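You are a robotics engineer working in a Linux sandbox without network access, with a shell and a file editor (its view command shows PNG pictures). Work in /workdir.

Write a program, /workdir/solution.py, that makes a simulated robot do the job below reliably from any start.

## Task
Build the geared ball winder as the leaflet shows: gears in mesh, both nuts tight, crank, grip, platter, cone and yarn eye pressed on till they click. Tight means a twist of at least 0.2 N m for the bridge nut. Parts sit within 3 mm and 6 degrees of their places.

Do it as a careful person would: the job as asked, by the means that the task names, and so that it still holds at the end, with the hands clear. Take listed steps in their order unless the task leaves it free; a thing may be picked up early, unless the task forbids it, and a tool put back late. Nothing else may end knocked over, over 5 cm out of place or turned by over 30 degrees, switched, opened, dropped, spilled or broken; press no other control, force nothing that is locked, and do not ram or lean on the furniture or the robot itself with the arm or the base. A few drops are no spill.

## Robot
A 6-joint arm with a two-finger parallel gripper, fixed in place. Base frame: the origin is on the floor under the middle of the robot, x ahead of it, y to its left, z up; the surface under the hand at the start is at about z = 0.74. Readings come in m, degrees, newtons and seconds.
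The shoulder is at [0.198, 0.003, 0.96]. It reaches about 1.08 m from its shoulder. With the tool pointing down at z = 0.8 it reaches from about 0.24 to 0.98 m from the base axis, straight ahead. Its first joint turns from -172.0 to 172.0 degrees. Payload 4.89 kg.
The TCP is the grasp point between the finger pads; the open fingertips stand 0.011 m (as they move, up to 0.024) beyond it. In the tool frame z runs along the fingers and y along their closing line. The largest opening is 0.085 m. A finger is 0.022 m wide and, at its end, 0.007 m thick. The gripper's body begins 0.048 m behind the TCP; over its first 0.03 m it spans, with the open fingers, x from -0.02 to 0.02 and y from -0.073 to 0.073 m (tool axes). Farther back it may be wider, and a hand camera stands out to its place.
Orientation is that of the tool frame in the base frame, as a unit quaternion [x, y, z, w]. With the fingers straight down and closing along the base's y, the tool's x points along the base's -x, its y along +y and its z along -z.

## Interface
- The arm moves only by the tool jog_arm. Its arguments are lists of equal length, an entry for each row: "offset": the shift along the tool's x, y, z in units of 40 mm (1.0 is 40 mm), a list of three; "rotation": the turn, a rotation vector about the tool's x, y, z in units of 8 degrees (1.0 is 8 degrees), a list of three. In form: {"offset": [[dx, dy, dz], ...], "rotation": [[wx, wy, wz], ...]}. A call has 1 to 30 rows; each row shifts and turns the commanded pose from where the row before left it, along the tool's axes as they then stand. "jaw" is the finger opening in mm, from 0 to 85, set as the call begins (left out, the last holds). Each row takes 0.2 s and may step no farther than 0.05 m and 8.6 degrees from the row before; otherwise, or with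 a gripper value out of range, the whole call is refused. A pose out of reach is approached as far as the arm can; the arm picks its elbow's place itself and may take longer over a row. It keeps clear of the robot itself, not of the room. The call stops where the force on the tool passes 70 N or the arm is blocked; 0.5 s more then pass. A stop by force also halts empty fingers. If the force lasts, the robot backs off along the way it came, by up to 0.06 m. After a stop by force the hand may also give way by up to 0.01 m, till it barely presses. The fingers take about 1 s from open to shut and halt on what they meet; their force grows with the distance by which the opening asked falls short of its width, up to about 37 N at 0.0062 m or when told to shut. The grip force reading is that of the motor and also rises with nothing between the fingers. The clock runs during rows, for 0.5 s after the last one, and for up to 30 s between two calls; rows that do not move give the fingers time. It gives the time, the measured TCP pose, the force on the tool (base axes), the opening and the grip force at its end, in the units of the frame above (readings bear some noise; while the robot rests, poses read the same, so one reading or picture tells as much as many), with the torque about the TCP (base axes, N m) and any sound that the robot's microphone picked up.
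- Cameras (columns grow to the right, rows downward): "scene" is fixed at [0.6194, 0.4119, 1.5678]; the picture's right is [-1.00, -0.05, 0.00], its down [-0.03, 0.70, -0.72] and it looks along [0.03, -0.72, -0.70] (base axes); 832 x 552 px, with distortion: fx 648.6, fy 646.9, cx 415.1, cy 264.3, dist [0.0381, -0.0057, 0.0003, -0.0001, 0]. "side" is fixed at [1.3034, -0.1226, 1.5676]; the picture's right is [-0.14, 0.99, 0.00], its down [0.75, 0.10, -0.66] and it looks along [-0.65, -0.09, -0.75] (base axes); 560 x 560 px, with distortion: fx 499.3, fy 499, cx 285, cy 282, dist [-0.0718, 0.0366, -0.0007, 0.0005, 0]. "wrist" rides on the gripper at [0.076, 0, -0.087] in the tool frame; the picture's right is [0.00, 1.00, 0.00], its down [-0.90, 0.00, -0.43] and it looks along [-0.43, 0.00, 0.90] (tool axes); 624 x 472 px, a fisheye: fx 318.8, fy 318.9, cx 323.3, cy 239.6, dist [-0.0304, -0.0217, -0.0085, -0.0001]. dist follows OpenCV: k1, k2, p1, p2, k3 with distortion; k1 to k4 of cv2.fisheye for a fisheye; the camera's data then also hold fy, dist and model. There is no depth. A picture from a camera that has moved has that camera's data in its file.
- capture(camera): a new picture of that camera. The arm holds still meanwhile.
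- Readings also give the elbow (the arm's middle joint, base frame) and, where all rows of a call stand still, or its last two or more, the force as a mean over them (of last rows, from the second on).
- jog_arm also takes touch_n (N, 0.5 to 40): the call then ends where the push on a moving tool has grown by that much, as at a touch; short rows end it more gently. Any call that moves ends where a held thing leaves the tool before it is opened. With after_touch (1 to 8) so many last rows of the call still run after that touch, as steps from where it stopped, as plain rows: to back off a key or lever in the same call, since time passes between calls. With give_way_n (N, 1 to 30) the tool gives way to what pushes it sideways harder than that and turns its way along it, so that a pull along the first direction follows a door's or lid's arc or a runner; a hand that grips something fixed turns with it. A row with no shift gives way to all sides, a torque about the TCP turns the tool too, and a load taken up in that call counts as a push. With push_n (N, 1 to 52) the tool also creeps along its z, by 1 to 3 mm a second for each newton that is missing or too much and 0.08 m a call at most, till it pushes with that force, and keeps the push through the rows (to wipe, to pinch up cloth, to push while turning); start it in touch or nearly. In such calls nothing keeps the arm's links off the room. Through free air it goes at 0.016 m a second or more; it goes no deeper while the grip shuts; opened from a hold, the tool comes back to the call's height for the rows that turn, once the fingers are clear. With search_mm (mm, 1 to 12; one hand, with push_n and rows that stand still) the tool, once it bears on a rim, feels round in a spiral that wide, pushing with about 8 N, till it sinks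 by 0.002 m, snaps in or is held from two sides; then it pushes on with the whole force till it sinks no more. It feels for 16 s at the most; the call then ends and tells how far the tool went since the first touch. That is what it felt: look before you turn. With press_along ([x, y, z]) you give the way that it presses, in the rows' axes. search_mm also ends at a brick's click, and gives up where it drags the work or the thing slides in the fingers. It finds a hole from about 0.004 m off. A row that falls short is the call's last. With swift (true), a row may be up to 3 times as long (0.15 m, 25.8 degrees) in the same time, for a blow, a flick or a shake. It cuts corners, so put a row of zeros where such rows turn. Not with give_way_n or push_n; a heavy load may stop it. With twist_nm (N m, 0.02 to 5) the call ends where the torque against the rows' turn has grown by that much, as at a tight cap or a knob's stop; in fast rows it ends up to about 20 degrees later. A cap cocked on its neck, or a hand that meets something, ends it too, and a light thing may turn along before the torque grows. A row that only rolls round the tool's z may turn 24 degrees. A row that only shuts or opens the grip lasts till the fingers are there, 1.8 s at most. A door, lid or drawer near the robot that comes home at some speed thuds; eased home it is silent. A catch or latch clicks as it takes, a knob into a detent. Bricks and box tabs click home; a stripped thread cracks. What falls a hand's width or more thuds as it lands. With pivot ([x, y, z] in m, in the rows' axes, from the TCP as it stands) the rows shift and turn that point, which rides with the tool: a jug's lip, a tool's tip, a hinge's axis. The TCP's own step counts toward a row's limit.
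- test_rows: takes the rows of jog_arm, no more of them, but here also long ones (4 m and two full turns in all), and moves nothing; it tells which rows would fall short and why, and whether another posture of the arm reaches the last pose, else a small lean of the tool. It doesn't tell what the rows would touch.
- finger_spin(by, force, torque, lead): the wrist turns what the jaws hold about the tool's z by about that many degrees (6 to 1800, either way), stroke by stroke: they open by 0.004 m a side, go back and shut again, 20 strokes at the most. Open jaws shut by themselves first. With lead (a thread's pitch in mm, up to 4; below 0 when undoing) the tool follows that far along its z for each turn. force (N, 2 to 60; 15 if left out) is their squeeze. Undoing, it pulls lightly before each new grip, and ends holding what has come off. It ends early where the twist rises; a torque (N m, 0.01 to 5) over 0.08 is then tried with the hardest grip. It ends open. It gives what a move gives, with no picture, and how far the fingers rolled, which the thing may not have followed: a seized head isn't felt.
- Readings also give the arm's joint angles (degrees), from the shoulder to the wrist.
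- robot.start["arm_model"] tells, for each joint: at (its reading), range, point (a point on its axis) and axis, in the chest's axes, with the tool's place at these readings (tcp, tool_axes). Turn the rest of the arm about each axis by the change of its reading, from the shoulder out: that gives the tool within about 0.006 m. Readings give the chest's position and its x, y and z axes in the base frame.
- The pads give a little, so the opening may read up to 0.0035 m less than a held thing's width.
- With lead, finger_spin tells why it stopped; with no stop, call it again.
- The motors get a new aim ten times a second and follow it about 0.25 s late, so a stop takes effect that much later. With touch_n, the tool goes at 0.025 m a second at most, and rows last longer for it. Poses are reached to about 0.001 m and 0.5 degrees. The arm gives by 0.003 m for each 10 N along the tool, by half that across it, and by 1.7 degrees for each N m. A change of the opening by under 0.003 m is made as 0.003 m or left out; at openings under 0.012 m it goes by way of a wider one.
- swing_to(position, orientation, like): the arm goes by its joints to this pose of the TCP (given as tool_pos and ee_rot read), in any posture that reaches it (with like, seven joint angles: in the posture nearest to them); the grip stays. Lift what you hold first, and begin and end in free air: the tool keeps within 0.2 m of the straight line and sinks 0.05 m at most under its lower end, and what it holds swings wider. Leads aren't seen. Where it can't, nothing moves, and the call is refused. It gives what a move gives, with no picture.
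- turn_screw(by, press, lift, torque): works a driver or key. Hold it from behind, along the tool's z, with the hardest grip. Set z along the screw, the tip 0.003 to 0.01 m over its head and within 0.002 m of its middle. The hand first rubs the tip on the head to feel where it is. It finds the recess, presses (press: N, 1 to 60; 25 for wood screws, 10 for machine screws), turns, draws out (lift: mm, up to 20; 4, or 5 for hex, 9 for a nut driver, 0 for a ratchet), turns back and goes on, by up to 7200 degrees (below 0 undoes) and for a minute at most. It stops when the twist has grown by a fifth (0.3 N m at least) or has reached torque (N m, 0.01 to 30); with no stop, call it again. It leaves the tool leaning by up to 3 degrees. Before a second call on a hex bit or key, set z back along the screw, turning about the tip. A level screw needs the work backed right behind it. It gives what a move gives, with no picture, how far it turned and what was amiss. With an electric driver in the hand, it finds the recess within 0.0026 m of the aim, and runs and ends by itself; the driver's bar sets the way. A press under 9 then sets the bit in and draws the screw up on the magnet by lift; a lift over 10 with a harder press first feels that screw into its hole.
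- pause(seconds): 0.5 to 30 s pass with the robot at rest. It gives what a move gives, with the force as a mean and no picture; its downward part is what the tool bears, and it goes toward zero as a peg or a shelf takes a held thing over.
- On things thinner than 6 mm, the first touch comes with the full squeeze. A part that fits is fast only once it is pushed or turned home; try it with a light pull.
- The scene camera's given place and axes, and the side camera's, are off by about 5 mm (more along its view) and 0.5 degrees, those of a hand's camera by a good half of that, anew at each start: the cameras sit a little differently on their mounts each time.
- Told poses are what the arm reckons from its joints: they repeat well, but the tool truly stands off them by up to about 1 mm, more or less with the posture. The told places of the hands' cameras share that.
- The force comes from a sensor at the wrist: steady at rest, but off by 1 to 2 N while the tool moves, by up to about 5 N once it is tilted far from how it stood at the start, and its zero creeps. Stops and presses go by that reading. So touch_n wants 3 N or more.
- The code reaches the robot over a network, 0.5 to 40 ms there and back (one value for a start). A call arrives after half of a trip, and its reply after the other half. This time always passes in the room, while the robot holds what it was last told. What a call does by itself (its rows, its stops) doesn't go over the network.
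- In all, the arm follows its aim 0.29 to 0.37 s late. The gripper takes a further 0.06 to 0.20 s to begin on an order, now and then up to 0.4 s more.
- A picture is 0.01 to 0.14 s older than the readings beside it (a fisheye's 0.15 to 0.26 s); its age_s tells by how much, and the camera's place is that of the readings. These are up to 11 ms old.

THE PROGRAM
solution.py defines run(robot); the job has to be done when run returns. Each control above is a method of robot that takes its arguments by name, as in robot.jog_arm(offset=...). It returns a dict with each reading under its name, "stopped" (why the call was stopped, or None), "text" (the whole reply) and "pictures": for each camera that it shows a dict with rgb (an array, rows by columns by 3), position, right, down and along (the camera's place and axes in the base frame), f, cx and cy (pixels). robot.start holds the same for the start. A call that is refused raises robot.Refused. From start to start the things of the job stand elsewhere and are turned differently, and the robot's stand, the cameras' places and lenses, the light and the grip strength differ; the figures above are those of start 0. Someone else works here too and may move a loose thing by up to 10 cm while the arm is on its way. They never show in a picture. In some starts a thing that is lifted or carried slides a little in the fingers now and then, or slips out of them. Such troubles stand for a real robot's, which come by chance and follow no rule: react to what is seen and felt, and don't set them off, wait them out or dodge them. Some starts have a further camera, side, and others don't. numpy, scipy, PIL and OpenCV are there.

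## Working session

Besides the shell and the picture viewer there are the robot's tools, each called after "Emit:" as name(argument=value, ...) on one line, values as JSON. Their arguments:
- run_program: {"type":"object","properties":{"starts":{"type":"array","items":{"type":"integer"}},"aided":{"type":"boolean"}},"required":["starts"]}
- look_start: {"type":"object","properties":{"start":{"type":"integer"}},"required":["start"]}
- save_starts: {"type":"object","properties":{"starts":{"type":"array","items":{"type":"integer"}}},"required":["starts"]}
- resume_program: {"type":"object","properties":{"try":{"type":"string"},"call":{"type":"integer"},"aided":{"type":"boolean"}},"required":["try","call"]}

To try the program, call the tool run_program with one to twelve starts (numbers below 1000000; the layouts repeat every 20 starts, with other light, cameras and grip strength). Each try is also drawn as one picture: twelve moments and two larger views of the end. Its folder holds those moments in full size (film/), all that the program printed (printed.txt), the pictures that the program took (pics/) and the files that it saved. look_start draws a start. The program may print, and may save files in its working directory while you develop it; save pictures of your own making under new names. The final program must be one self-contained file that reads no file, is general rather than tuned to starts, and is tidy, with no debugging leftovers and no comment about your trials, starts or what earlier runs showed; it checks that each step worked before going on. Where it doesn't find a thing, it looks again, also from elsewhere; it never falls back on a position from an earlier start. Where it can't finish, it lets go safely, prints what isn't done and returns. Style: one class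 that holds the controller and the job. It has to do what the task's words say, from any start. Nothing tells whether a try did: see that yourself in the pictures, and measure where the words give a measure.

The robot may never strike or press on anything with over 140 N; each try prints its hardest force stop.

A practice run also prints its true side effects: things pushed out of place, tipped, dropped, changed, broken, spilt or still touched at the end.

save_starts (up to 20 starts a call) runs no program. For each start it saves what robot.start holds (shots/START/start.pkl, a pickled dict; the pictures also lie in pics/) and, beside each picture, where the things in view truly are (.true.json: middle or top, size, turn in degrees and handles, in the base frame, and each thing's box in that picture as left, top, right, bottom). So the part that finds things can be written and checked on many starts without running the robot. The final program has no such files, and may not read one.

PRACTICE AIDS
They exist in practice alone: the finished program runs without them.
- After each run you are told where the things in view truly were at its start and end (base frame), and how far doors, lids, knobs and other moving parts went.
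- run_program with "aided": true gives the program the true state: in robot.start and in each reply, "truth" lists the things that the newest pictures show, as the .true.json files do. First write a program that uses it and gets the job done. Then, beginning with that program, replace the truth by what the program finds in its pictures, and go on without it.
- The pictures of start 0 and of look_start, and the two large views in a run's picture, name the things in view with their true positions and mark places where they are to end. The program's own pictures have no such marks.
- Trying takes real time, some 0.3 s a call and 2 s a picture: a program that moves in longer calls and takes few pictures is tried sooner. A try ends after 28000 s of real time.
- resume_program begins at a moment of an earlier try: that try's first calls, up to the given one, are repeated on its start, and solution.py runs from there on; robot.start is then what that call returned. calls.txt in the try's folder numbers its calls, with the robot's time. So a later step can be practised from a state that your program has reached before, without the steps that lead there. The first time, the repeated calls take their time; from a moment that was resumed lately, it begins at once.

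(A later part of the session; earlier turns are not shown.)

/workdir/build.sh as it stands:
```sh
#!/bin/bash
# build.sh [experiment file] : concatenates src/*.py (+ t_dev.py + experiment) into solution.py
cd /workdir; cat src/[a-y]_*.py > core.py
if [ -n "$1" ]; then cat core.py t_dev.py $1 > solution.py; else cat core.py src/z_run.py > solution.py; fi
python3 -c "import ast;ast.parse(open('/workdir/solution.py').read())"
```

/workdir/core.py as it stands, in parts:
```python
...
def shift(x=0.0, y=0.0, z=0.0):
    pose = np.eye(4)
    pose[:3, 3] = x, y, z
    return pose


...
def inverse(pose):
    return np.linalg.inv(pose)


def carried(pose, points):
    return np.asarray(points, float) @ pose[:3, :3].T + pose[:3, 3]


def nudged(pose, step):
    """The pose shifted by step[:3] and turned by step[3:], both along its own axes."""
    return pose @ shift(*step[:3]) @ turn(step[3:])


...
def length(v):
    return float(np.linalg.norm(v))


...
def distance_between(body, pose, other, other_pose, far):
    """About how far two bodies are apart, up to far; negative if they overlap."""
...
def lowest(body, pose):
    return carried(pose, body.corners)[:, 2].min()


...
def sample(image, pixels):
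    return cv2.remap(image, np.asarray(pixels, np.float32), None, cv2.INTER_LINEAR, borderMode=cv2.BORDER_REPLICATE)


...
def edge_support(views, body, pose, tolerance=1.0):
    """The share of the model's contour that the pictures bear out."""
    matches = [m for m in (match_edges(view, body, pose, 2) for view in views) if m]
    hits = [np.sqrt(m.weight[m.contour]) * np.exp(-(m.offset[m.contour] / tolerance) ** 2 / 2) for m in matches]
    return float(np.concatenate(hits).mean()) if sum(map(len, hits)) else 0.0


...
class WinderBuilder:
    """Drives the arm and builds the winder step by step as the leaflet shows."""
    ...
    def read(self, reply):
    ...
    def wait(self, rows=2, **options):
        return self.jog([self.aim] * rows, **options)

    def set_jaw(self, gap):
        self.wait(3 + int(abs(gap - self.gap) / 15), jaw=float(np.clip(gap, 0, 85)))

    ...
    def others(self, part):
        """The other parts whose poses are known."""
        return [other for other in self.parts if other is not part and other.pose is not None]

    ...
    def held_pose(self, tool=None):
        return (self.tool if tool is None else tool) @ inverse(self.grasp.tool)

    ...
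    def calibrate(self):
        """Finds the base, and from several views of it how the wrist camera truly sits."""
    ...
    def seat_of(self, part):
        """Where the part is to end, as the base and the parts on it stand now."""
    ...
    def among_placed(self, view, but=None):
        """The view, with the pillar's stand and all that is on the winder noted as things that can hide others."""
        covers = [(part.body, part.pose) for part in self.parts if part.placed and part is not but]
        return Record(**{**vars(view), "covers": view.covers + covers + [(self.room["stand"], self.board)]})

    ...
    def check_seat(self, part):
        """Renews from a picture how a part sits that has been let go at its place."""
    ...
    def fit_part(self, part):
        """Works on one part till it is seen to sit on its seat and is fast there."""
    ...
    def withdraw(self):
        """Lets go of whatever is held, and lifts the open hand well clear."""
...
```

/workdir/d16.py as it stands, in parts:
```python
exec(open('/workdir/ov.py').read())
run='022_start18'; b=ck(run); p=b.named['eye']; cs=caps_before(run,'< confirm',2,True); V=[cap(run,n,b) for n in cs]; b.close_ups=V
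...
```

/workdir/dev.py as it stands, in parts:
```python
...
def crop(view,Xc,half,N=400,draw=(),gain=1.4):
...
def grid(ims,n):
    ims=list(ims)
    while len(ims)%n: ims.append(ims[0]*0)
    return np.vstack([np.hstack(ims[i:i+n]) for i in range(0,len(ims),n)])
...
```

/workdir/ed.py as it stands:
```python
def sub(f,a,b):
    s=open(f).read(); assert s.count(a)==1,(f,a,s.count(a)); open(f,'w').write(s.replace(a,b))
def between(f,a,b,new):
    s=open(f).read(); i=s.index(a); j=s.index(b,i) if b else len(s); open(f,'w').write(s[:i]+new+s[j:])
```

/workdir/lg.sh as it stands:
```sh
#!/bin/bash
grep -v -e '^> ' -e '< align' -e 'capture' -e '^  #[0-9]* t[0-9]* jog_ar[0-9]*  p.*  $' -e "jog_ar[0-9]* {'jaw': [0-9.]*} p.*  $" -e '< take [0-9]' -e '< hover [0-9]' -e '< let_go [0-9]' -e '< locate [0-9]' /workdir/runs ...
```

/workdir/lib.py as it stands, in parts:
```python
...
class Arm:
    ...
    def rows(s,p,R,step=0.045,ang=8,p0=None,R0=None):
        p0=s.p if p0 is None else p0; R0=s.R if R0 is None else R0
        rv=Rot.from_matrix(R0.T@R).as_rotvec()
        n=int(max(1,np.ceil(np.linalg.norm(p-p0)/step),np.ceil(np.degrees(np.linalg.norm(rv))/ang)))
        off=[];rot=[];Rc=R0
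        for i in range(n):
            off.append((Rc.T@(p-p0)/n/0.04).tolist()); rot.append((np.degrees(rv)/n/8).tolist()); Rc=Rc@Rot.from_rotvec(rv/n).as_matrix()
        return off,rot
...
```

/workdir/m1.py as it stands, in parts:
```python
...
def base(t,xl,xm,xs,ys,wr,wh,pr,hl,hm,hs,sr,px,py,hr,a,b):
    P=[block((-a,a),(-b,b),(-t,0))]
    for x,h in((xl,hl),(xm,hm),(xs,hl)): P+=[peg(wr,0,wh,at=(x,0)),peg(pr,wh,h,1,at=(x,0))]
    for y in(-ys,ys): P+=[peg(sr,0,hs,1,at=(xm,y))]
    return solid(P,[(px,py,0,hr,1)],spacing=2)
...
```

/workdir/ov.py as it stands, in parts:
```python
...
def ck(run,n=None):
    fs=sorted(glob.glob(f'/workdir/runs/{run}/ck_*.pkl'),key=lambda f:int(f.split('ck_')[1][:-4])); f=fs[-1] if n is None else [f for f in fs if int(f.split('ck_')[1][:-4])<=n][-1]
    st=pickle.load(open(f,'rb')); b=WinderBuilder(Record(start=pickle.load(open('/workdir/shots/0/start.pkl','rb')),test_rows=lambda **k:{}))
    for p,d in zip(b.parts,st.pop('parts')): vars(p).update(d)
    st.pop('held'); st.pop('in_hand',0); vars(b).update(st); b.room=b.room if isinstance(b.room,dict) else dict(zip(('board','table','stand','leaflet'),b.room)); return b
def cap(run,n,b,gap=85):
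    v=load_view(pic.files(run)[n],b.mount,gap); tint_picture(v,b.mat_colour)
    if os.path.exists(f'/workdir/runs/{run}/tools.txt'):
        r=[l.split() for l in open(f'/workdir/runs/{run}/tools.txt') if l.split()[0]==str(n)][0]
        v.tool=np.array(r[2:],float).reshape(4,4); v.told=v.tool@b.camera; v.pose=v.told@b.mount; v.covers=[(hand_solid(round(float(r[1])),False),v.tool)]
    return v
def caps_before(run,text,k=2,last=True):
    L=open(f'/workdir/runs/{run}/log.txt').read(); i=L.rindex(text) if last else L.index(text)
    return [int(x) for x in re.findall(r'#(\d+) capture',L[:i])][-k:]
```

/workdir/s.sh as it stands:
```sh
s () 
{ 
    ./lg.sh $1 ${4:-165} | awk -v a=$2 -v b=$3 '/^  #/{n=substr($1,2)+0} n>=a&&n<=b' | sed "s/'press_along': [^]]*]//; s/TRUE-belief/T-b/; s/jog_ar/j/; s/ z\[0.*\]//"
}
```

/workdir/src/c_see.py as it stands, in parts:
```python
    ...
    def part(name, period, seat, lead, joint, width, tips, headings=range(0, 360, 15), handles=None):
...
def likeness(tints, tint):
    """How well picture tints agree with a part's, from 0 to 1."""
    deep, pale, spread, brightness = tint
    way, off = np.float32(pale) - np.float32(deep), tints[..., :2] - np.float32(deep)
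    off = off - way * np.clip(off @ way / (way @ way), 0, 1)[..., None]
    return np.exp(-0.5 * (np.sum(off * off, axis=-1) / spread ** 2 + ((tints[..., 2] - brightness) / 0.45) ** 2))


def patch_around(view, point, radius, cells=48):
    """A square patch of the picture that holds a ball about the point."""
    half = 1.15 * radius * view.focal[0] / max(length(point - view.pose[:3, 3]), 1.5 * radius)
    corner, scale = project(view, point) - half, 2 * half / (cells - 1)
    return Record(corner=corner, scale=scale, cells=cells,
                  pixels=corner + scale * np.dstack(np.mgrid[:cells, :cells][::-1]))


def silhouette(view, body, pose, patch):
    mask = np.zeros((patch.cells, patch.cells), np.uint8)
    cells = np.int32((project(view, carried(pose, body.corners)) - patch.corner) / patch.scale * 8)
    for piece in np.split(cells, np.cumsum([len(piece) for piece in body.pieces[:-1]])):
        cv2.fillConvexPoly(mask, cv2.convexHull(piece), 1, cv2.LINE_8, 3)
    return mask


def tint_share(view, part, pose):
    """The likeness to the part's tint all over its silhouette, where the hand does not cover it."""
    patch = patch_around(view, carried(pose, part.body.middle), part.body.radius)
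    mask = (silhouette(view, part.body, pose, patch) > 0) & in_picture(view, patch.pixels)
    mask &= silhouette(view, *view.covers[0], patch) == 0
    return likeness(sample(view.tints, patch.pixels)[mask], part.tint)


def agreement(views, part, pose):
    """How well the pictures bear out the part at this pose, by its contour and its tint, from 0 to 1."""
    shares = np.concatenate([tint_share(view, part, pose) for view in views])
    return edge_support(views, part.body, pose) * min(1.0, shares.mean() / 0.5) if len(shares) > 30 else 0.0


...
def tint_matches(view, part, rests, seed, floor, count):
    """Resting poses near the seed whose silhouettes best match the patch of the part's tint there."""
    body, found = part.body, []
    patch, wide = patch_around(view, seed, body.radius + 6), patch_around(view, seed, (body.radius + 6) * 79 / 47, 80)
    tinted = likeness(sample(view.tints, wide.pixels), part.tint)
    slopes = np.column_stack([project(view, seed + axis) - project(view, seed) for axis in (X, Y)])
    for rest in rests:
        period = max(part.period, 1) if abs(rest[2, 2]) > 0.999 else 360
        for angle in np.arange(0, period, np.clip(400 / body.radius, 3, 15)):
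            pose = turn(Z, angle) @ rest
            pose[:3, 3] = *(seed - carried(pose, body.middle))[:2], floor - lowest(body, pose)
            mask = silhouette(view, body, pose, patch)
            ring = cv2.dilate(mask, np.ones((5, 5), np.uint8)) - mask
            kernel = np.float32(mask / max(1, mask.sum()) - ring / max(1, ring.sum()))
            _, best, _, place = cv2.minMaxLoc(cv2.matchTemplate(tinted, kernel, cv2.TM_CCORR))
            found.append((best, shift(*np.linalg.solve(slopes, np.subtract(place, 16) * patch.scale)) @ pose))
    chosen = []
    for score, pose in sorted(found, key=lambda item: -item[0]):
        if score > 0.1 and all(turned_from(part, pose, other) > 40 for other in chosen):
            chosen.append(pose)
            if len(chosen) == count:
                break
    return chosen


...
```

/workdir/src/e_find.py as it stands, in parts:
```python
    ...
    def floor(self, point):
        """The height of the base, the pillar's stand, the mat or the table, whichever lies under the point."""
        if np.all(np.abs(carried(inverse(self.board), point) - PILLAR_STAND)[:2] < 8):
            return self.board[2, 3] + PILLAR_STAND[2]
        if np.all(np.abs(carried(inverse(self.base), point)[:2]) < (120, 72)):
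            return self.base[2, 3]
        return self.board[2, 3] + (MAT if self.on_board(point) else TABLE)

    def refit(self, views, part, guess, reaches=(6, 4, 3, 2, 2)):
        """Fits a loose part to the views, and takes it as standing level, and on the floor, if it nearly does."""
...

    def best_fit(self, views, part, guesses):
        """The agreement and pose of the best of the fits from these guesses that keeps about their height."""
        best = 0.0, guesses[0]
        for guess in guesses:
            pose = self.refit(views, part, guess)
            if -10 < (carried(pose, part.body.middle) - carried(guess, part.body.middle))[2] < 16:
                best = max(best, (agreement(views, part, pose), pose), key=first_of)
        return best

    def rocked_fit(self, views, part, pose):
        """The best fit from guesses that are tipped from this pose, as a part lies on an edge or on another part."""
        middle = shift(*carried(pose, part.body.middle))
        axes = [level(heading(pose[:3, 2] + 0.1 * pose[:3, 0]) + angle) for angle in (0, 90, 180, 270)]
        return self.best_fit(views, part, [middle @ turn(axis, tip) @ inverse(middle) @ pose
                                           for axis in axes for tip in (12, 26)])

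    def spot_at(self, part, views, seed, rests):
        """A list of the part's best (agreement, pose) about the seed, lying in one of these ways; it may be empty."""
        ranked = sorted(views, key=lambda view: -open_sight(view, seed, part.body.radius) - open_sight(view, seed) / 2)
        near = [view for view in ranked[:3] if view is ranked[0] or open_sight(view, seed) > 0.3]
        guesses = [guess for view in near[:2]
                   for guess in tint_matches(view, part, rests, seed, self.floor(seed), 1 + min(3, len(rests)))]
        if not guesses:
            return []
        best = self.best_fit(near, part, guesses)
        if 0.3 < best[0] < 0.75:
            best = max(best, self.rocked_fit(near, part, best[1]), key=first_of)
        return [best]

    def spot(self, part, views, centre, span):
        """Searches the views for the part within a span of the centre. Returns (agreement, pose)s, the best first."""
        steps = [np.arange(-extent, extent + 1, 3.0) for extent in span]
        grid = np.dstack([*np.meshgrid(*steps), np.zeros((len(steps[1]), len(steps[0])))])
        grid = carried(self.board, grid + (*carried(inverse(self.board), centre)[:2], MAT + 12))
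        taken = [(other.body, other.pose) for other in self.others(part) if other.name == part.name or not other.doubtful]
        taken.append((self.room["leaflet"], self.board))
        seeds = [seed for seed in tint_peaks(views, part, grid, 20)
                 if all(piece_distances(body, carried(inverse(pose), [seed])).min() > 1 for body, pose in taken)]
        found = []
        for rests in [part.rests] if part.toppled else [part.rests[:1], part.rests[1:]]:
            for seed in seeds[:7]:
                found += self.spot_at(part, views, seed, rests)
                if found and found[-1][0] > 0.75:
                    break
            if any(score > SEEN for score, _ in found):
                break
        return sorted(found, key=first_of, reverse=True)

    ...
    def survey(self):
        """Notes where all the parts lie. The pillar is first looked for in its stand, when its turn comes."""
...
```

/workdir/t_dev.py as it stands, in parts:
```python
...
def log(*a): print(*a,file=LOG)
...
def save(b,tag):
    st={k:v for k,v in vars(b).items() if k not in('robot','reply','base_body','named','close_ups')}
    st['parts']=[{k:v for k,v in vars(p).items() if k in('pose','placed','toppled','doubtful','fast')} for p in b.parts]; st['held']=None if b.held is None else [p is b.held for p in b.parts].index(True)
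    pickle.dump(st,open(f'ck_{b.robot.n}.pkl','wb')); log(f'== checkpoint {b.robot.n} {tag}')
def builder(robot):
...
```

Emit:
run_program(starts=[139,104,121])

```text
start 139: the program ran to its end; ended at 1029 s after 510 calls; force stops 0; side effects: none; picture: runs/025_start139/film.png
truly, at the start (base frame, m): large gear middle [0.704, -0.166, 0.766], turned -135.0 degrees; middle gear middle [0.546, -0.031, 0.754], turned -17.0 degrees; small gear middle [0.695, 0.04, 0.766], turned 37.0 degrees; gear bridge middle [0.781, -0.039, 0.76], turned -135.0 degrees; bridge spacer middle [0.492, -0.071, 0.755], turned -172.0 degrees; bridge spacer middle [0.601, -0.156, 0.755], turned 7.0 degrees; guide pillar middle [0.265, -0.612, 0.792], turned -135.0 degrees; bridge nut middle [0.46, -0.155, 0.756], turned -49.0 degrees; bridge nut middle [0.624, -0.319, 0.756], turned 53.0 degrees; winder crank middle [0.24, -0.358, 0.761], turned 53.0 degrees; crank grip middle [0.19, -0.611, 0.755], turned 175.0 degrees; cone platter middle [0.329, -0.542, 0.758], turned 70.0 degrees; winding cone middle [0.148, -0.411, 0.77], turned 173.0 degrees; yarn eye middle [0.179, -0.503, 0.756], turned 68.0 degrees; ball winder base middle [0.502, -0.283, 0.777], turned -135.0 degrees; ball winder kit board middle [0.47, -0.251, 0.753], turned -135.0 degrees
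truly, at the end (base frame, m): large gear middle [0.544, -0.241, 0.789], turned -148.0 degrees; middle gear middle [0.495, -0.29, 0.777], turned 12.0 degrees; small gear middle [0.465, -0.32, 0.789], turned -16.0 degrees; gear bridge middle [0.496, -0.29, 0.787], turned -135.0 degrees; bridge spacer middle [0.535, -0.329, 0.776], turned 162.0 degrees; bridge spacer middle [0.456, -0.25, 0.776], turned -9.0 degrees; guide pillar middle [0.391, -0.318, 0.795], turned -119.0 degrees; bridge nut middle [0.456, -0.25, 0.799], turned -77.0 degrees; bridge nut middle [0.535, -0.329, 0.799], turned 9.0 degrees; winder crank middle [0.561, -0.224, 0.81], turned -135.0 degrees; crank grip middle [0.582, -0.204, 0.827], turned -175.0 degrees; cone platter middle [0.465, -0.32, 0.808], turned 102.0 degrees; winding cone middle [0.463, -0.322, 0.846], turned -136.0 degrees; yarn eye middle [0.391, -0.318, 0.845], turned 50.0 degrees; ball winder base middle [0.502, -0.283, 0.777], turned -135.0 degrees; ball winder kit board middle [0.47, -0.251, 0.753], turned -135.0 degrees
The winder is built.

start 104: the program ran to its end; ended at 480 s after 227 calls; force stops 0; side effects: none; picture: runs/025_start104/film.png
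truly, at the start (base frame, m): large gear middle [0.81, -0.13, 0.766], turned -135.0 degrees; middle gear middle [0.678, -0.024, 0.754], turned 81.0 degrees; small gear middle [0.73, 0.033, 0.766], turned 54.0 degrees; gear bridge middle [0.887, -0.003, 0.76], turned -135.0 degrees; bridge spacer middle [0.652, -0.353, 0.755], turned -117.0 degrees; bridge spacer middle [0.583, -0.114, 0.755], turned 50.0 degrees; guide pillar middle [0.371, -0.576, 0.792], turned -135.0 degrees; bridge nut middle [0.723, -0.279, 0.756], turned 24.0 degrees; bridge nut middle [0.459, -0.191, 0.756], turned 105.0 degrees; winder crank middle [0.326, -0.338, 0.761], turned 60.0 degrees; crank grip middle [0.321, -0.458, 0.76], turned -110.0 degrees; cone platter middle [0.463, -0.432, 0.758], turned 16.0 degrees; winding cone middle [0.263, -0.409, 0.77], turned 56.0 degrees; yarn eye middle [0.402, -0.346, 0.756], turned -179.0 degrees; ball winder kit board middle [0.576, -0.215, 0.753], turned -135.0 degrees; ball winder base middle [0.608, -0.247, 0.777], turned -135.0 degrees
truly, at the end (base frame, m): large gear middle [0.65, -0.205, 0.789], turned -147.0 degrees; middle gear middle [0.601, -0.254, 0.777], turned 102.0 degrees; small gear middle [0.571, -0.285, 0.789], turned 14.0 degrees; gear bridge middle [0.887, -0.003, 0.76], turned -135.0 degrees; bridge spacer middle [0.652, -0.353, 0.755], turned -117.0 degrees; bridge spacer middle [0.625, -0.242, 0.79], turned 42.0 degrees; guide pillar middle [0.371, -0.576, 0.792], turned -135.0 degrees; bridge nut middle [0.723, -0.279, 0.756], turned 24.0 degrees; bridge nut middle [0.459, -0.191, 0.756], turned 105.0 degrees; winder crank middle [0.326, -0.338, 0.761], turned 60.0 degrees; crank grip middle [0.321, -0.458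, 0.76], turned -110.0 degrees; cone platter middle [0.463, -0.432, 0.758], turned 16.0 degrees; winding cone middle [0.263, -0.409, 0.77], turned 56.0 degrees; yarn eye middle [0.402, -0.346, 0.756], turned -179.0 degrees; ball winder base middle [0.608, -0.247, 0.777], turned -135.0 degrees; ball winder kit board middle [0.576, -0.215, 0.753], turned -135.0 degrees
Stopped, as the spacer is not fitted: there is no room to take the spacer. Not fitted: spacer, spacer, bridge, nut, nut, platter, crank, cone, grip, pillar, eye.

start 121: the program ran to its end; ended at 1036 s after 494 calls; force stops 0; side effects: none; picture: runs/025_start121/film.png
truly, at the start (base frame, m): large gear middle [0.826, -0.131, 0.766], turned -35.0 degrees; middle gear middle [0.628, -0.008, 0.754], turned 129.0 degrees; small gear middle [0.729, 0.011, 0.766], turned 175.0 degrees; gear bridge middle [0.887, -0.003, 0.76], turned -135.0 degrees; bridge spacer middle [0.514, -0.194, 0.755], turned -100.0 degrees; bridge spacer middle [0.583, -0.041, 0.755], turned 71.0 degrees; guide pillar middle [0.371, -0.576, 0.792], turned -135.0 degrees; bridge nut middle [0.52, -0.128, 0.756], turned 169.0 degrees; bridge nut middle [0.685, -0.111, 0.756], turned -56.0 degrees; winder crank middle [0.375, -0.316, 0.761], turned -67.0 degrees; crank grip middle [0.383, -0.467, 0.76], turned -91.0 degrees; cone platter middle [0.499, -0.442, 0.758], turned -135.0 degrees; winding cone middle [0.292, -0.486, 0.769], turned -30.0 degrees; yarn eye middle [0.305, -0.346, 0.756], turned -146.0 degrees; ball winder kit board middle [0.576, -0.215, 0.753], turned -135.0 degrees; ball winder base middle [0.608, -0.247, 0.777], turned -135.0 degrees
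truly, at the end (base frame, m): large gear middle [0.65, -0.205, 0.789], turned -39.0 degrees; middle gear middle [0.601, -0.254, 0.777], turned 147.0 degrees; small gear middle [0.571, -0.285, 0.789], turned 164.0 degrees; gear bridge middle [0.602, -0.255, 0.787], turned -135.0 degrees; bridge spacer middle [0.641, -0.293, 0.776], turned -111.0 degrees; bridge spacer middle [0.561, -0.215, 0.776], turned 54.0 degrees; guide pillar middle [0.497, -0.282, 0.795], turned -103.0 degrees; bridge nut middle [0.562, -0.215, 0.799], turned 139.0 degrees; bridge nut middle [0.641, -0.294, 0.799], turned -111.0 degrees; winder crank middle [0.667, -0.189, 0.81], turned -135.0 degrees; crank grip middle [0.687, -0.169, 0.827], turned 171.0 degrees; cone platter middle [0.571, -0.285, 0.808], turned -118.0 degrees; winding cone middle [0.569, -0.287, 0.846], turned -136.0 degrees; yarn eye middle [0.497, -0.282, 0.845], turned 45.0 degrees; ball winder base middle [0.608, -0.247, 0.777], turned -135.0 degrees; ball winder kit board middle [0.576, -0.216, 0.753], turned -135.0 degrees
The winder is built.
```

```bash
cd /workdir && tail -42 runs/025_start104/calls.txt | cut -c1-150 | head -60; ls runs/025_start104/pics | tail -5
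```

```text
186 383.4 s jog_arm
187 383.5 s capture
188 386.8 s jog_arm
189 387.7 s jog_arm
190 387.7 s capture
191 392.9 s jog_arm
192 393.8 s jog_arm
193 397.0 s jog_arm
194 397.9 s jog_arm
195 397.9 s capture
196 401.3 s jog_arm
197 402.1 s jog_arm
198 402.2 s capture
199 419.0 s jog_arm
200 419.9 s jog_arm
201 423.1 s jog_arm
202 424.0 s jog_arm
203 424.0 s capture
204 427.4 s jog_arm
205 428.2 s jog_arm
206 428.2 s capture
207 438.4 s jog_arm
208 439.2 s jog_arm
209 442.5 s jog_arm
210 443.4 s jog_arm
211 443.4 s capture
212 446.8 s jog_arm
213 447.6 s jog_arm
214 447.6 s capture
215 456.9 s jog_arm
216 457.8 s jog_arm
217 461.1 s jog_arm
218 461.9 s jog_arm
219 462.0 s capture
220 465.3 s jog_arm
221 466.1 s jog_arm
222 466.2 s capture
223 476.2 s jog_arm
224 477.1 s jog_arm
225 478.1 s jog_arm
226 479.0 s jog_arm
227 480.2 s jog_arm
248_wrist.png
253_wrist.json
253_wrist.png
256_wrist.json
256_wrist.png
```

View /workdir/runs/025_start104/film.png

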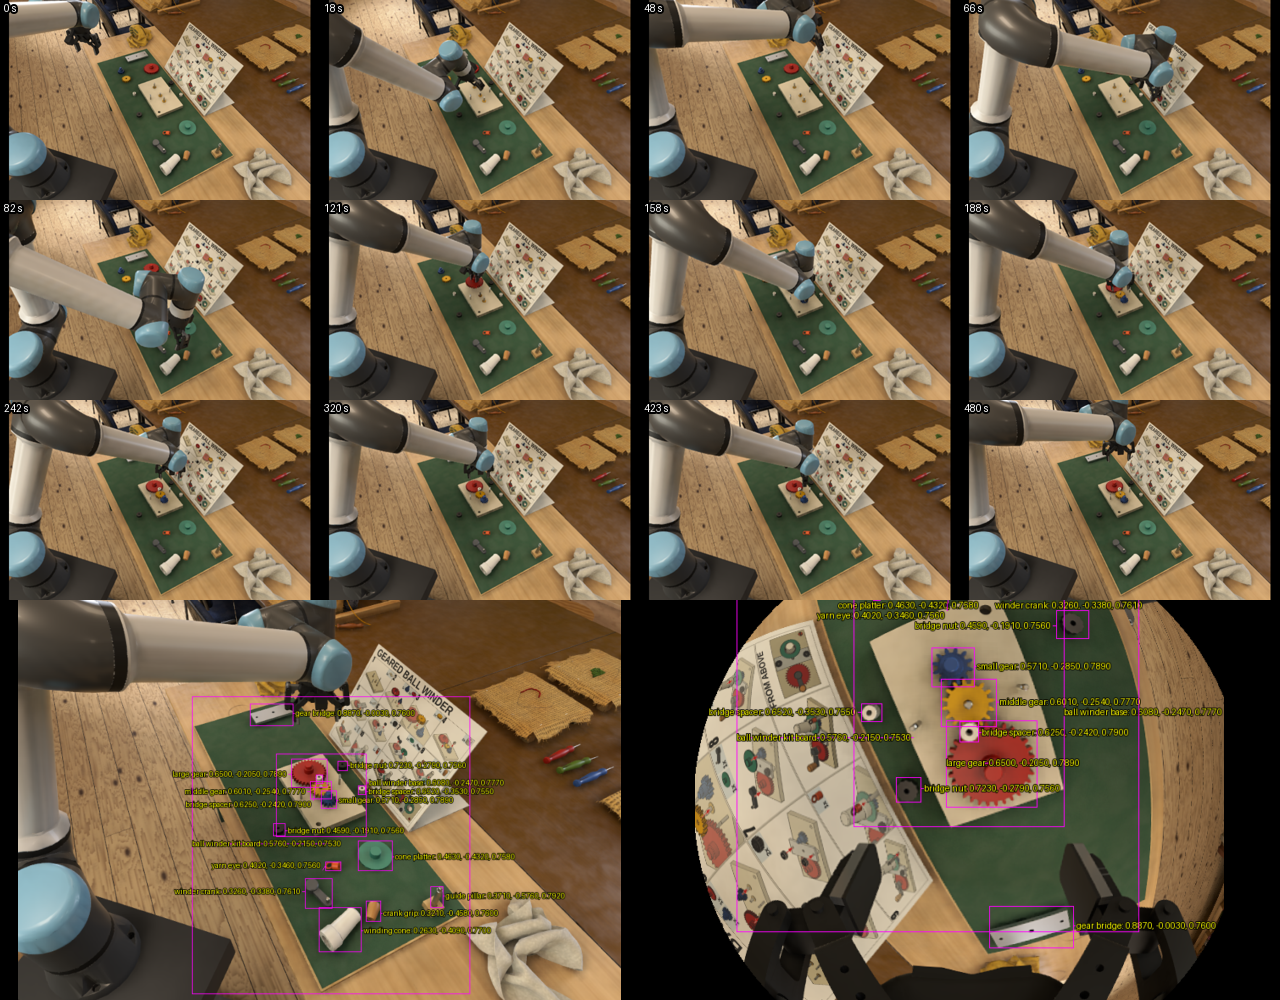

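```bash
cd /workdir && python3 - <<'E'
import re,glob
for name in ('eye','cone','crank'):
    out=[]
    for f in sorted(glob.glob('runs/02[0-4]_*/log.txt')):
        L=open(f).read(); i=L.find('> fit_part '+name)
        if i<0: continue
        j=L.find('< fit_part',i); seg=L[i:j]
        m=re.findall(r'< check_seat.*turned ([\d.]+) .* yaw(-?[\d.]+) TRUE.* yaw(-?\d+).*?sup (.*)',seg)
        if m:
            t,y,ty,s=m[-1]; per=180 if name!='cone' else 360
            w=lambda a:(float(a)+per/2)%per-per/2
            out.append(f'{w(y):.1f}/{w(ty):.0f}')
    print(name,' '.join(out))
E
. s.sh; s 024_start18 190 222 | cut -c1-170 | grep -v "jog_ar1 \|j1  \|capture"
```

```text
eye 1.6/1 -0.3/1 1.1/0 -0.9/-1 1.0/0 0.8/0 -1.3/0 0.8/1 0.0/0 0.5/0 -1.0/2 -0.8/0 0.3/0 0.0/0 -0.3/0 0.2/1 0.0/1 0.5/0
cone -1.0/-1 -1.0/-1 -0.1/0 0.3/-1 -0.7/-1 0.1/0 0.6/-1 1.0/0 -0.3/1 2.2/0 0.5/0 0.0/1 -1.1/0 1.1/1 -1.4/-2 -0.7/-1 0.6/1 0.7/0 1.4/2 0.8/0
crank 0.3/0 -0.2/0 0.1/0 0.1/0 0.0/0 1.1/1 0.6/1 0.2/0 0.9/1 -0.9/-1 -1.1/-1 0.6/2 0.2/0 0.3/1 1.8/2 -0.8/-1 0.2/0 -0.6/0 0.3/0 0.3/0
  #192 t280 j10 {'touch_n': 7} p[-101.9  108.2    7.8] F[-0.4  0.2  0.3] g43.3   
< close_on 6s  sup 0.82
  #194 t284 j4 {'touch_n': 8} p[-102.1  108.2   27.8] F[-0.3  0.5 -0.4] g26.2   
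< check_hand 0s in_hand [ 0.09  0.12 28.55] axis[-0. -0. -1.] x149.4 sup 0.75 T-b [ 1.3 -0.6  0.9] tilt1 yaw171 
< hover RAISED RuntimeError('the arm was stopped on its way (stopped in row 4: the held thing left the tool; the commanded pose is now the measured one)') []
< recover 1s  
< spot 1s 0.84 [-86.12 101.43 -21.14] tilt0.0 yaw150.0 
< confirm 7s True 0.84 [-86.12 101.43 -21.14] tilt0.0 yaw150.0 T-b [ 1.5 -1.   1.2] tilt0 yaw-180 
< top_grasp 0s 43 
  #210 t302 j10 {'touch_n': 7} p[-85.9 101.2   7.9] F[-0.3  0.4  0.3] g43.3   
< close_on 5s  sup 0.73
  #212 t307 j5 {'touch_n': 8} p[-86.5 102.   28.4] F[-0.4  0.3 -0.2] g27.4   
< check_hand 0s in_hand [ 0.1   0.26 28.73] axis[-0. -0. -1.] x119.3 sup 0.83 T-b [ 0.8 -0.1  1.6] tilt1 yaw-180 
< check_hand 0s in_hand [ 0.18  0.31 28.65] axis[-0.   -0.01 -1.  ] x119.0 sup 0.78 T-b [ 0.3 -0.7  0.7] tilt1 yaw-180 
  #219 t313 j10 {'touch_n': 6} p[10.  56.1 57.4] F[-0.5  0.4  1. ] g27.4 TOUCH9  
< insert 2s over 6.2 [ 9.92 56.   28.78] tilt0.2 yaw150.0 
  #220 t314 j4 {'push_n': 5, } p[10.  56.1 57.3] F[-0.9  1.   4.2] g27.4   
  #221 t381 finger0 {'by': 1800, 'force': 20, 'torque': 0.35, 'lead': 1.0} p[10.1 56.3 55.5] F[-0.2  0.  -0.3] g41.0  {'fingers rolled': 1060.0, 'strokes': 7} 56s
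  #222 t445 finger0 {'by': 1800, 'force': 20, 'torque': 0.35, 'lead': 1.0} p[10.6 57.2 54.5] F[-0.6  1.  -0. ] g41.0  {'fingers rolled': 900.0, 'strokes': 6} 54s
```

```bash
cd /workdir && export OMP_NUM_THREADS=1 && python3 - <<'E'
exec(open('/workdir/ed.py').read())
sub('src/c_see.py','''def tint_share(view, part, pose):''','''def contrast_weights(mask):
    """Weights that take the mean just outside a silhouette from the mean inside it."""
    ring = cv2.dilate(mask, np.ones((5, 5), np.uint8)) - mask
    return np.float32(mask / max(1, mask.sum()) - ring / max(1, ring.sum()))


def tint_contrast(views, part, pose):
    """How much better the views show the part's tint inside its silhouette than about it."""
    total = 0.0
    for view in views:
        patch = patch_around(view, carried(pose, part.body.middle), part.body.radius + 3)
        weights = contrast_weights(silhouette(view, part.body, pose, patch))
        total += np.sum(weights * likeness(sample(view.tints, patch.pixels), part.tint))
    return total


def along_sight(views, view, part, pose):
    """The pose moved along the view's line of sight to where all the views show the part's tint best."""
    sight = view.pose[:3, 3] - carried(pose, part.body.middle)
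    return max((shift(*sight * rise / sight[2]) @ pose for rise in range(-20, 85, 4)),
               key=lambda moved: tint_contrast(views, part, moved))


def tint_fit(views, part, pose):
    """Shifts and tips the pose in ever finer steps till its silhouettes best cover the part's tint."""
    best, ways = tint_contrast(views, part, pose), np.diag([4, 4, 4, 14, 14, 14])
    for size in 1.0, 0.5, 0.25:
        for _ in range(6):
            middle = shift(*carried(pose, part.body.middle))
            tries = [nudged(middle, size * step) @ inverse(middle) @ pose for step in (*ways, *-ways)]
            score, better = max(((tint_contrast(views, part, other), other) for other in tries), key=first_of)
            if score <= best:
                break
            best, pose = score, better
    return pose


def tint_share(view, part, pose):''')
sub('src/c_see.py','''            mask = silhouette(view, body, pose, patch)
            ring = cv2.dilate(mask, np.ones((5, 5), np.uint8)) - mask
            kernel = np.float32(mask / max(1, mask.sum()) - ring / max(1, ring.sum()))
            _, best, _, place = cv2.minMaxLoc(cv2.matchTemplate(tinted, kernel, cv2.TM_CCORR))
''','''            weights = contrast_weights(silhouette(view, body, pose, patch))
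            _, best, _, place = cv2.minMaxLoc(cv2.matchTemplate(tinted, weights, cv2.TM_CCORR))
''')
between('src/e_find.py','    def best_fit','    def rocked_fit','''    def has_room(self, part, pose):
        """Whether a loose part can lie at this pose: on its own pin, or else clear of the winder and of its twin."""
        things = [(other.body, other.pose) for other in self.others(part) if other.placed or other.name == part.name]
        return (length((pose - self.seat_of(part))[:2, 3]) < 3 and pose[2, 2] > 0.95 or all(
            distance_between(part.body, pose, *thing, 0.0) > -3.5 for thing in things + [(self.base_body, self.base)]))

    def best_fit(self, views, part, guesses):
        """The agreement and pose of the best of the fits from these guesses that keeps about their height."""
        best = 0.0, guesses[0]
        for guess in guesses:
            pose = self.refit(views, part, guess)
            rise = (carried(pose, part.body.middle) - carried(guess, part.body.middle))[2]
            if -10 < rise < 16 and self.has_room(part, pose):
                best = max(best, (agreement(views, part, pose), pose), key=first_of)
        return best

    def aloft(self, views, part, seed, rests):
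        """Guesses at how a part lies that may have fallen on the winder, at any height and tipped in any way."""
        guesses = []
        for view in views:
            for flat in tint_matches(view, part, rests, seed, self.floor(seed), 1):
                raised = along_sight(views, view, part, flat)
                guesses += tint_matches(view, part, rests, carried(raised, part.body.middle),
                                        lowest(part.body, raised), 2)
        return guesses + [tint_fit(views, part, guess) for guess in guesses]

''')
sub('src/e_find.py','''        best = self.best_fit(near, part, guesses)
''','''        best = self.best_fit(near, part, guesses)
        at_winder = np.all(np.abs(carried(inverse(self.base), seed)[:2]) < np.add((130, 82), part.body.radius))
        if best[0] < 0.75 and at_winder and part.toppled and len(near) > 1:
            best = self.best_fit(near, part, [best[1]] + self.aloft(near[:2], part, seed, rests))
''')
sub('src/e_find.py','''        taken = [(other.body, other.pose) for other in self.others(part) if other.name == part.name or not other.doubtful]
        taken.append((self.room["leaflet"], self.board))
''','''        known = [other for other in self.others(part) if other.name == part.name or not other.doubtful]
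        taken = [(other.body, other.pose) for other in known] + [(self.room["leaflet"], self.board)]
''')
E
cat > x8.py <<'E'
import random
_travel=WinderBuilder.travel; DROP=Record(rng=None,done=set(),p=0.75,only=None)
def travel(self,goal,**o):
    import sys
    p=self.held
    if p is not None and sys._getframe(1).f_code.co_name=='hover' and id(p) not in DROP.done and length((goal-self.aim)[:2,3])>40:
        DROP.done.add(id(p))
        if DROP.rng.random()<DROP.p and (not DROP.only or p.name in DROP.only):
            d=DROP.rng.uniform(15,150); jog0=self.jog
            def jog(rows,**k):
                del self.jog
                far=[length((r-goal)[:2,3]) for r in rows]; up=max(r[2,3] for r in rows)
                i=next(i for i,(f,r) in enumerate(zip(far,rows)) if f<d+25 and (r[2,3]>up-1 or f<1))
                a=rows[i-1] if i else self.aim
                if i>1: self.jog(rows[:i-1])
                log(f'!! DROP {p.name} at',carried(inverse(self.base),self.held_pose(rows[i])[:3,3]).round())
                self.jog(rows[max(i-1,0):i+1],jaw=min(85,self.gap+9)); self.wait(3); self.set_jaw(0)
                return 'left (forced)'
            self.jog=jog
    return _travel(self,goal,**o)
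WinderBuilder.travel=travel
def run(robot):
    b,resumed=builder(robot)
    cfg=open('/workdir/drop.txt').read().split('\n'); DROP.p=float(cfg[0].split()[0]); DROP.only=cfg[1].split(',') if cfg[1] else None
    try:
        if not resumed:
            b.calibrate(); b.survey(); save(b,'survey')
        for k,p in enumerate(b.parts):
            DROP.rng=random.Random(int(cfg[0].split()[1])*100003+int(b.board[0,3]/3)*1009+int(b.board[1,3]/3)*31+k)
            if not p.placed: b.fit_part(p)
        print('built')
    except Exception: log(traceback.format_exc()); print(traceback.format_exc()[-100:])
    b.withdraw()
E
printf "0.85 1\n\n" > drop.txt
cat > dr.sh <<'E'
#!/bin/bash
# drops and what came of them
for r in "$@"; do echo "=== $r"; python3 - runs/$r/log.txt <<'P'
import re,sys
L=open(sys.argv[1]).read()
for seg in L.split('> fit_part ')[1:]:
    if 'DROP' in seg or 'left the tool' in seg or '< fit_part RAISED' in seg or seg.count('RAISED')>1:
        ok='ok ' if re.search(r'< fit_part \d',seg) else 'FAIL'
        i=max(seg.find('DROP'),0); c=re.findall(r'< confirm \d+s True ([\d.]+) \[(.*?)\] tilt([\d.]+).*?belief \[(.*?)\] tilt(\w+)',seg[i:])
        f=lambda s:','.join(str(round(float(x))) for x in s.split())
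        first=f'sc{c[0][0]} at {f(c[0][1])} tilt {float(c[0][2]):.0f}/{c[0][4]} err {f(c[0][3])}' if c else 'not found'
        ev=[x[:34] for x in re.findall(r"RAISED \w+\(['\"](.*)",seg[i:])][1:]
        print(ok,seg.split('\n')[0],re.search(r'#(\d+)',seg[i:]).group(0),first,f"F{seg[i:].count('< confirm')} f{seg[i:].count('> freeing')} r{seg[i:].count('> righting')}",'|'.join(dict.fromkeys(ev))[:110])
P
done
E
chmod +x dr.sh; ./build.sh x8.py
```

```text
(no output)
```

Emit:
run_program(starts=[1,2,4], aided=true)

```text
start 1: the program ran to its end; ended at 1062 s after 645 calls; force stops 0; side effects: none; picture: runs/026_start1/film.png
truly, at the start (base frame, m): large gear middle [0.826, -0.131, 0.766], turned -35.0 degrees; middle gear middle [0.628, -0.008, 0.754], turned 129.0 degrees; small gear middle [0.729, 0.011, 0.766], turned 175.0 degrees; gear bridge middle [0.887, -0.003, 0.76], turned -135.0 degrees; bridge spacer middle [0.514, -0.194, 0.755], turned -100.0 degrees; bridge spacer middle [0.583, -0.041, 0.755], turned 71.0 degrees; guide pillar middle [0.371, -0.576, 0.792], turned -135.0 degrees; bridge nut middle [0.52, -0.128, 0.756], turned 169.0 degrees; bridge nut middle [0.685, -0.111, 0.756], turned -56.0 degrees; winder crank middle [0.375, -0.316, 0.761], turned -67.0 degrees; crank grip middle [0.383, -0.467, 0.76], turned -91.0 degrees; cone platter middle [0.499, -0.442, 0.758], turned -135.0 degrees; winding cone middle [0.292, -0.486, 0.769], turned -30.0 degrees; yarn eye middle [0.305, -0.346, 0.756], turned -146.0 degrees; cream napkin middle [0.343, -0.755, 0.762], its own corners [[0.451, -0.764, 0.741], [0.337, -0.822, 0.741], [0.273, -0.848, 0.741], [0.36, -0.696, 0.785]], 24% lying open
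truly, at the end (base frame, m): large gear middle [0.65, -0.204, 0.789], turned -39.0 degrees; middle gear middle [0.6, -0.254, 0.777], turned 34.0 degrees; small gear middle [0.57, -0.284, 0.789], turned 165.0 degrees; gear bridge middle [0.887, -0.003, 0.76], turned -135.0 degrees; bridge spacer middle [0.583, -0.267, 0.79], turned -20.0 degrees; bridge spacer middle [0.582, -0.04, 0.755], turned 71.0 degrees; guide pillar middle [0.37, -0.574, 0.792], turned -124.0 degrees; bridge nut middle [0.52, -0.128, 0.756], turned 169.0 degrees; bridge nut middle [0.685, -0.11, 0.756], turned -56.0 degrees; winder crank middle [0.374, -0.315, 0.761], turned -67.0 degrees; crank grip middle [0.382, -0.466, 0.76], turned -91.0 degrees; cone platter middle [0.497, -0.441, 0.758], turned -135.0 degrees; winding cone middle [0.291, -0.485, 0.769], turned -30.0 degrees; yarn eye middle [0.304, -0.344, 0.756], turned -146.0 degrees; cream napkin middle [0.343, -0.755, 0.76], its own corners [[0.451, -0.764, 0.741], [0.337, -0.822, 0.741], [0.273, -0.848, 0.741], [0.352, -0.658, 0.757]], 24% lying open
not fitted: {trouble}")
RuntimeError: the spacer is not fitted: there is no room to take the spacer

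start 2: the program ran to its end; ended at 273 s after 174 calls; force stops 0; side effects: none; picture: runs/026_start2/film.png
truly, at the start (base frame, m): large gear middle [0.82, -0.321, 0.766], turned 146.0 degrees; middle gear middle [0.67, -0.26, 0.754], turned -158.0 degrees; small gear middle [0.775, -0.126, 0.766], turned 21.0 degrees; gear bridge middle [0.888, -0.215, 0.76], turned -135.0 degrees; bridge spacer middle [0.639, -0.583, 0.755], turned -66.0 degrees; bridge spacer middle [0.59, -0.261, 0.755], turned -132.0 degrees; guide pillar middle [0.372, -0.788, 0.792], turned -135.0 degrees; bridge nut middle [0.523, -0.356, 0.756], turned 1.0 degrees; bridge nut middle [0.439, -0.445, 0.756], turned -135.0 degrees; winder crank middle [0.353, -0.531, 0.761], turned -68.0 degrees; crank grip middle [0.479, -0.634, 0.76], turned 0.0 degrees; cone platter middle [0.248, -0.61, 0.758], turned 137.0 degrees; winding cone middle [0.388, -0.617, 0.77], turned 69.0 degrees; yarn eye middle [0.476, -0.752, 0.756], turned 137.0 degrees
truly, at the end (base frame, m): large gear middle [0.726, -0.373, 0.78], turned 142.0 degrees; middle gear middle [0.67, -0.26, 0.754], turned -158.0 degrees; small gear middle [0.775, -0.126, 0.766], turned 21.0 degrees; gear bridge middle [0.888, -0.215, 0.76], turned -135.0 degrees; bridge spacer middle [0.639, -0.583, 0.755], turned -66.0 degrees; bridge spacer middle [0.59, -0.261, 0.755], turned -132.0 degrees; guide pillar middle [0.372, -0.788, 0.792], turned -135.0 degrees; bridge nut middle [0.523, -0.356, 0.756], turned 1.0 degrees; bridge nut middle [0.439, -0.445, 0.756], turned -135.0 degrees; winder crank middle [0.353, -0.531, 0.761], turned -68.0 degrees; crank grip middle [0.479, -0.634, 0.76], turned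 0.0 degrees; cone platter middle [0.248, -0.61, 0.758], turned 137.0 degrees; winding cone middle [0.388, -0.617, 0.77], turned 69.0 degrees; yarn eye middle [0.476, -0.752, 0.756], turned 137.0 degrees; ball winder base middle [0.608, -0.459, 0.777], turned -135.0 degrees; ball winder kit board middle [0.576, -0.428, 0.753], turned -135.0 degrees
ed: {trouble}")
RuntimeError: the large gear is not fitted: there is no room to take the large gear

start 4: the program ran to its end; ended at 262 s after 174 calls; force stops 0; side effects: none; picture: runs/026_start4/film.png
truly, at the start (base frame, m): large gear middle [0.81, -0.13, 0.766], turned -135.0 degrees; middle gear middle [0.678, -0.024, 0.754], turned 81.0 degrees; small gear middle [0.73, 0.033, 0.766], turned 54.0 degrees; gear bridge middle [0.887, -0.003, 0.76], turned -135.0 degrees; bridge spacer middle [0.652, -0.353, 0.755], turned -117.0 degrees; bridge spacer middle [0.583, -0.114, 0.755], turned 50.0 degrees; guide pillar middle [0.371, -0.576, 0.792], turned -135.0 degrees; bridge nut middle [0.723, -0.279, 0.756], turned 24.0 degrees; bridge nut middle [0.459, -0.191, 0.756], turned 105.0 degrees; winder crank middle [0.326, -0.338, 0.761], turned 60.0 degrees; crank grip middle [0.321, -0.458, 0.76], turned -110.0 degrees; cone platter middle [0.463, -0.432, 0.758], turned 16.0 degrees; winding cone middle [0.263, -0.409, 0.77], turned 56.0 degrees; yarn eye middle [0.402, -0.346, 0.756], turned -179.0 degrees; cream napkin middle [0.343, -0.755, 0.762], its own corners [[0.451, -0.764, 0.741], [0.337, -0.822, 0.741], [0.273, -0.848, 0.741], [0.36, -0.696, 0.785]], 24% lying open
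truly, at the end (base frame, m): large gear middle [0.746, -0.161, 0.777], turned -143.0 degrees; middle gear middle [0.678, -0.024, 0.754], turned 81.0 degrees; small gear middle [0.73, 0.033, 0.766], turned 54.0 degrees; gear bridge middle [0.887, -0.003, 0.76], turned -135.0 degrees; bridge spacer middle [0.652, -0.353, 0.755], turned -117.0 degrees; bridge spacer middle [0.583, -0.114, 0.755], turned 50.0 degrees; guide pillar middle [0.371, -0.576, 0.792], turned -135.0 degrees; bridge nut middle [0.723, -0.279, 0.756], turned 24.0 degrees; bridge nut middle [0.459, -0.191, 0.756], turned 105.0 degrees; winder crank middle [0.326, -0.338, 0.761], turned 60.0 degrees; crank grip middle [0.321, -0.458, 0.76], turned -110.0 degrees; cone platter middle [0.463, -0.432, 0.758], turned 16.0 degrees; winding cone middle [0.263, -0.409, 0.77], turned 56.0 degrees; yarn eye middle [0.402, -0.346, 0.756], turned -179.0 degrees; ball winder base middle [0.608, -0.247, 0.777], turned -135.0 degrees; ball winder leaflet middle [0.776, -0.415, 0.873], turned -135.0 degrees
ed: {trouble}")
RuntimeError: the large gear is not fitted: there is no room to take the large gear
```

```bash
cd /workdir && ./dr.sh 026_start1 026_start2 026_start4; for r in 026_start1 026_start2 026_start4; do grep "< confirm" runs/$r/log.txt | tail -2 | cut -c1-170; done; grep -n -B3 -A3 "DROP" runs/026_start1/log.txt | grep -v "^--" | cut -c1-130 | head -30
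```

```text
=== 026_start1
ok  large gear #78 sc0.69 at -132,29,-5 tilt 20/20 err 0,0,0 F2 f0 r0 the arm does not reach there') []
ok  middle gear #225 sc0.77 at -100,-86,-9 tilt 28/28 err 0,0,1 F2 f0 r1 
FAIL spacer #290 sc0.46 at 482,107,-16 tilt 106/180 err 246,390,40 F27 f10 r9 the arm does not reach there') []|the spacer was not caught well') [|the spacer is not fitted: there is
=== 026_start2
FAIL large gear #79 sc0.71 at -142,22,5 tilt 162/18 err 5,5,23 F11 f11 r22 the large gear is not fitted: ther
=== 026_start4
FAIL large gear #79 sc0.76 at -157,36,3 tilt 166/15 err 5,4,24 F11 f11 r22 the large gear is not fitted: ther
< confirm 12s True 0.60 [486.24 105.94 -25.39] tilt99.8 yaw80.5 TRUE-belief [248.2 393.5  48.1] tilt180 yaw115 z[0.783, 0.798] 
< confirm 10s True 0.59 [484.94  91.86 -29.4 ] tilt77.5 yaw127.7 TRUE-belief [248.1 393.6  49.3] tilt180 yaw115 z[0.783, 0.798] 
< confirm 4s True 0.76 [-142.12   21.63    4.87] tilt162.1 yaw-165.7 TRUE-belief [ 5.1  5.  23.2] tilt18 yaw-83 z[0.746, 0.813] 
< confirm 4s True 0.76 [-142.23   21.87    5.  ] tilt162.2 yaw-165.8 TRUE-belief [ 4.8  5.1 23. ] tilt18 yaw-83 z[0.746, 0.813] 
< confirm 4s True 0.78 [-156.68   36.86    2.49] tilt165.4 yaw-175.2 TRUE-belief [ 4.3  3.7 23.6] tilt15 yaw-8 z[0.747, 0.808] 
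< confirm 4s True 0.79 [-156.35   36.85    2.38] tilt165.3 yaw-175.2 TRUE-belief [ 4.5  4.  23.7] tilt15 yaw-8 z[0.747, 0.808] 
126-< take 14s  
127-> hover
128-  #77 t121 jog_ar3  p[-147.1   35.9   73.8] F[ 0.1 -0.2 -0.7] g25.6   
129:!! DROP large gear at [-77.   7.  36.]
130-  #78 t122 jog_ar2 {'jaw': 34.6} p[-77.3   7.3  75.9] F[ 0.   0.1 -0.2] g34.9   
131-  #79 t123 jog_ar3  p[-77.4   7.3  75.9] F[ 0.2  0.1 -0.4] g34.9   
132-  #80 t125 jog_ar5 {'jaw': 0.0} p[-77.4   7.4  75.9] F[ 0.3 -0.1 -0.1] g0.0   
363-< take 7s  
364-> hover
365-  #224 t309 jog_ar3  p[-109.8  -94.9   55.1] F[-0.2 -0.4 -0.2] g52.1   
366:!! DROP middle gear at [-50. -47.  32.]
367-  #225 t310 jog_ar2 {'jaw': 61.1} p[-50.5 -48.2  55.4] F[ 0.1 -0.4 -0.3] g60.9   
368-  #226 t311 jog_ar3  p[-50.7 -48.2  55.4] F[-0.  -0.3 -0.2] g60.9   
369-  #227 t314 jog_ar7 {'jaw': 0.0} p[-50.7 -48.2  55.4] F[-0.  -0.3 -0.2] g0.0   
484-< take 6s  
485-> hover
486-  #289 t404 jog_ar2  p[ 25.1 -68.7  76. ] F[-0.4 -0.8 -0.4] g18.1   
487:!! DROP spacer at [16.  3. 47.]
488-  #290 t405 jog_ar2 {'jaw': 27.1} p[16.1  3.3 76.3] F[-0.3 -0.6  0. ] g26.9   
489-  #291 t406 jog_ar3  p[16.1  3.1 76.3] F[-0.3 -0.7 -0. ] g26.9   
490-  #292 t408 jog_ar4 {'jaw': 0.0} p[16.1  3.1 76.2] F[-0.4 -0.8 -0. ] g0.0   
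```

```bash
cd /workdir && export OMP_NUM_THREADS=1 && . s.sh; s 026_start1 292 312 | cut -c1-150 | grep -v "j1  " | head -24; grep -B4 "does not reach" runs/026_start1/log.txt | cut -c1-260 | head -6; cat > d18.py <<'E'
exec(open('/workdir/ov.py').read())
run='026_start1'; b=ck(run,290); p=b.parts[3]; L=open(f'runs/{run}/log.txt').read(); i=L.index('DROP spacer'); cs=[int(x) for x in re.findall(r'#(\d+) capture',L[i:])][:2]
V=[b.among_placed(cap(run,n,b)) for n in cs]; true=b.base@shift(31.8,-3.5,13.8)
def lk(v):
    w=Record(**vars(v)); w.rgb=np.dstack([likeness(v.tints,p.tint)*255]*3); return w
cv2.imwrite('v/a.png',grid([crop(v,true[:3,3],70,350,[]) for v in V]+[crop(lk(v),true[:3,3],70,350,[(p.body,true)]) for v in V],4))
s,q=b.best_fit(V,p,[true]); print(s,(inverse(b.base)@q)[:3,3],[edge_support([v],p.body,q) for v in V],[tint_share(v,p,q).mean() for v in V],tint_contrast(V,p,q))
E
python3 d18.py
```

```text
  #152 t213 jog_ar5 {'jaw': 85} p[ 480.5 -267.   128.4] F[-0.1 -0.2  0.2] g85.3   
  #153 t214 jog_ar1  p[ 480.5 -266.9  128.3] F[ 0.1 -0.1  0. ] g85.3   
  #154 capture
  #155 t215 jog_ar4 {'jaw': 85} p[ 627.1 -267.7  127.7] F[-0.2  0.   0.2] g85.3  {'out of reach, approached as far as the arm can': "row 4 (row 4: the arm would meet the robot's body; short by 0.014 m and 0.0 degrees)"} 
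< locate RAISED RuntimeError('the arm does not reach there') []
--
0.9333181383166823 [31.39 -2.31 13.88] [0.9635342878003182, 0.9020355364983298] [np.float32(0.72691643), np.float32(0.66458195)] 1.33428
```

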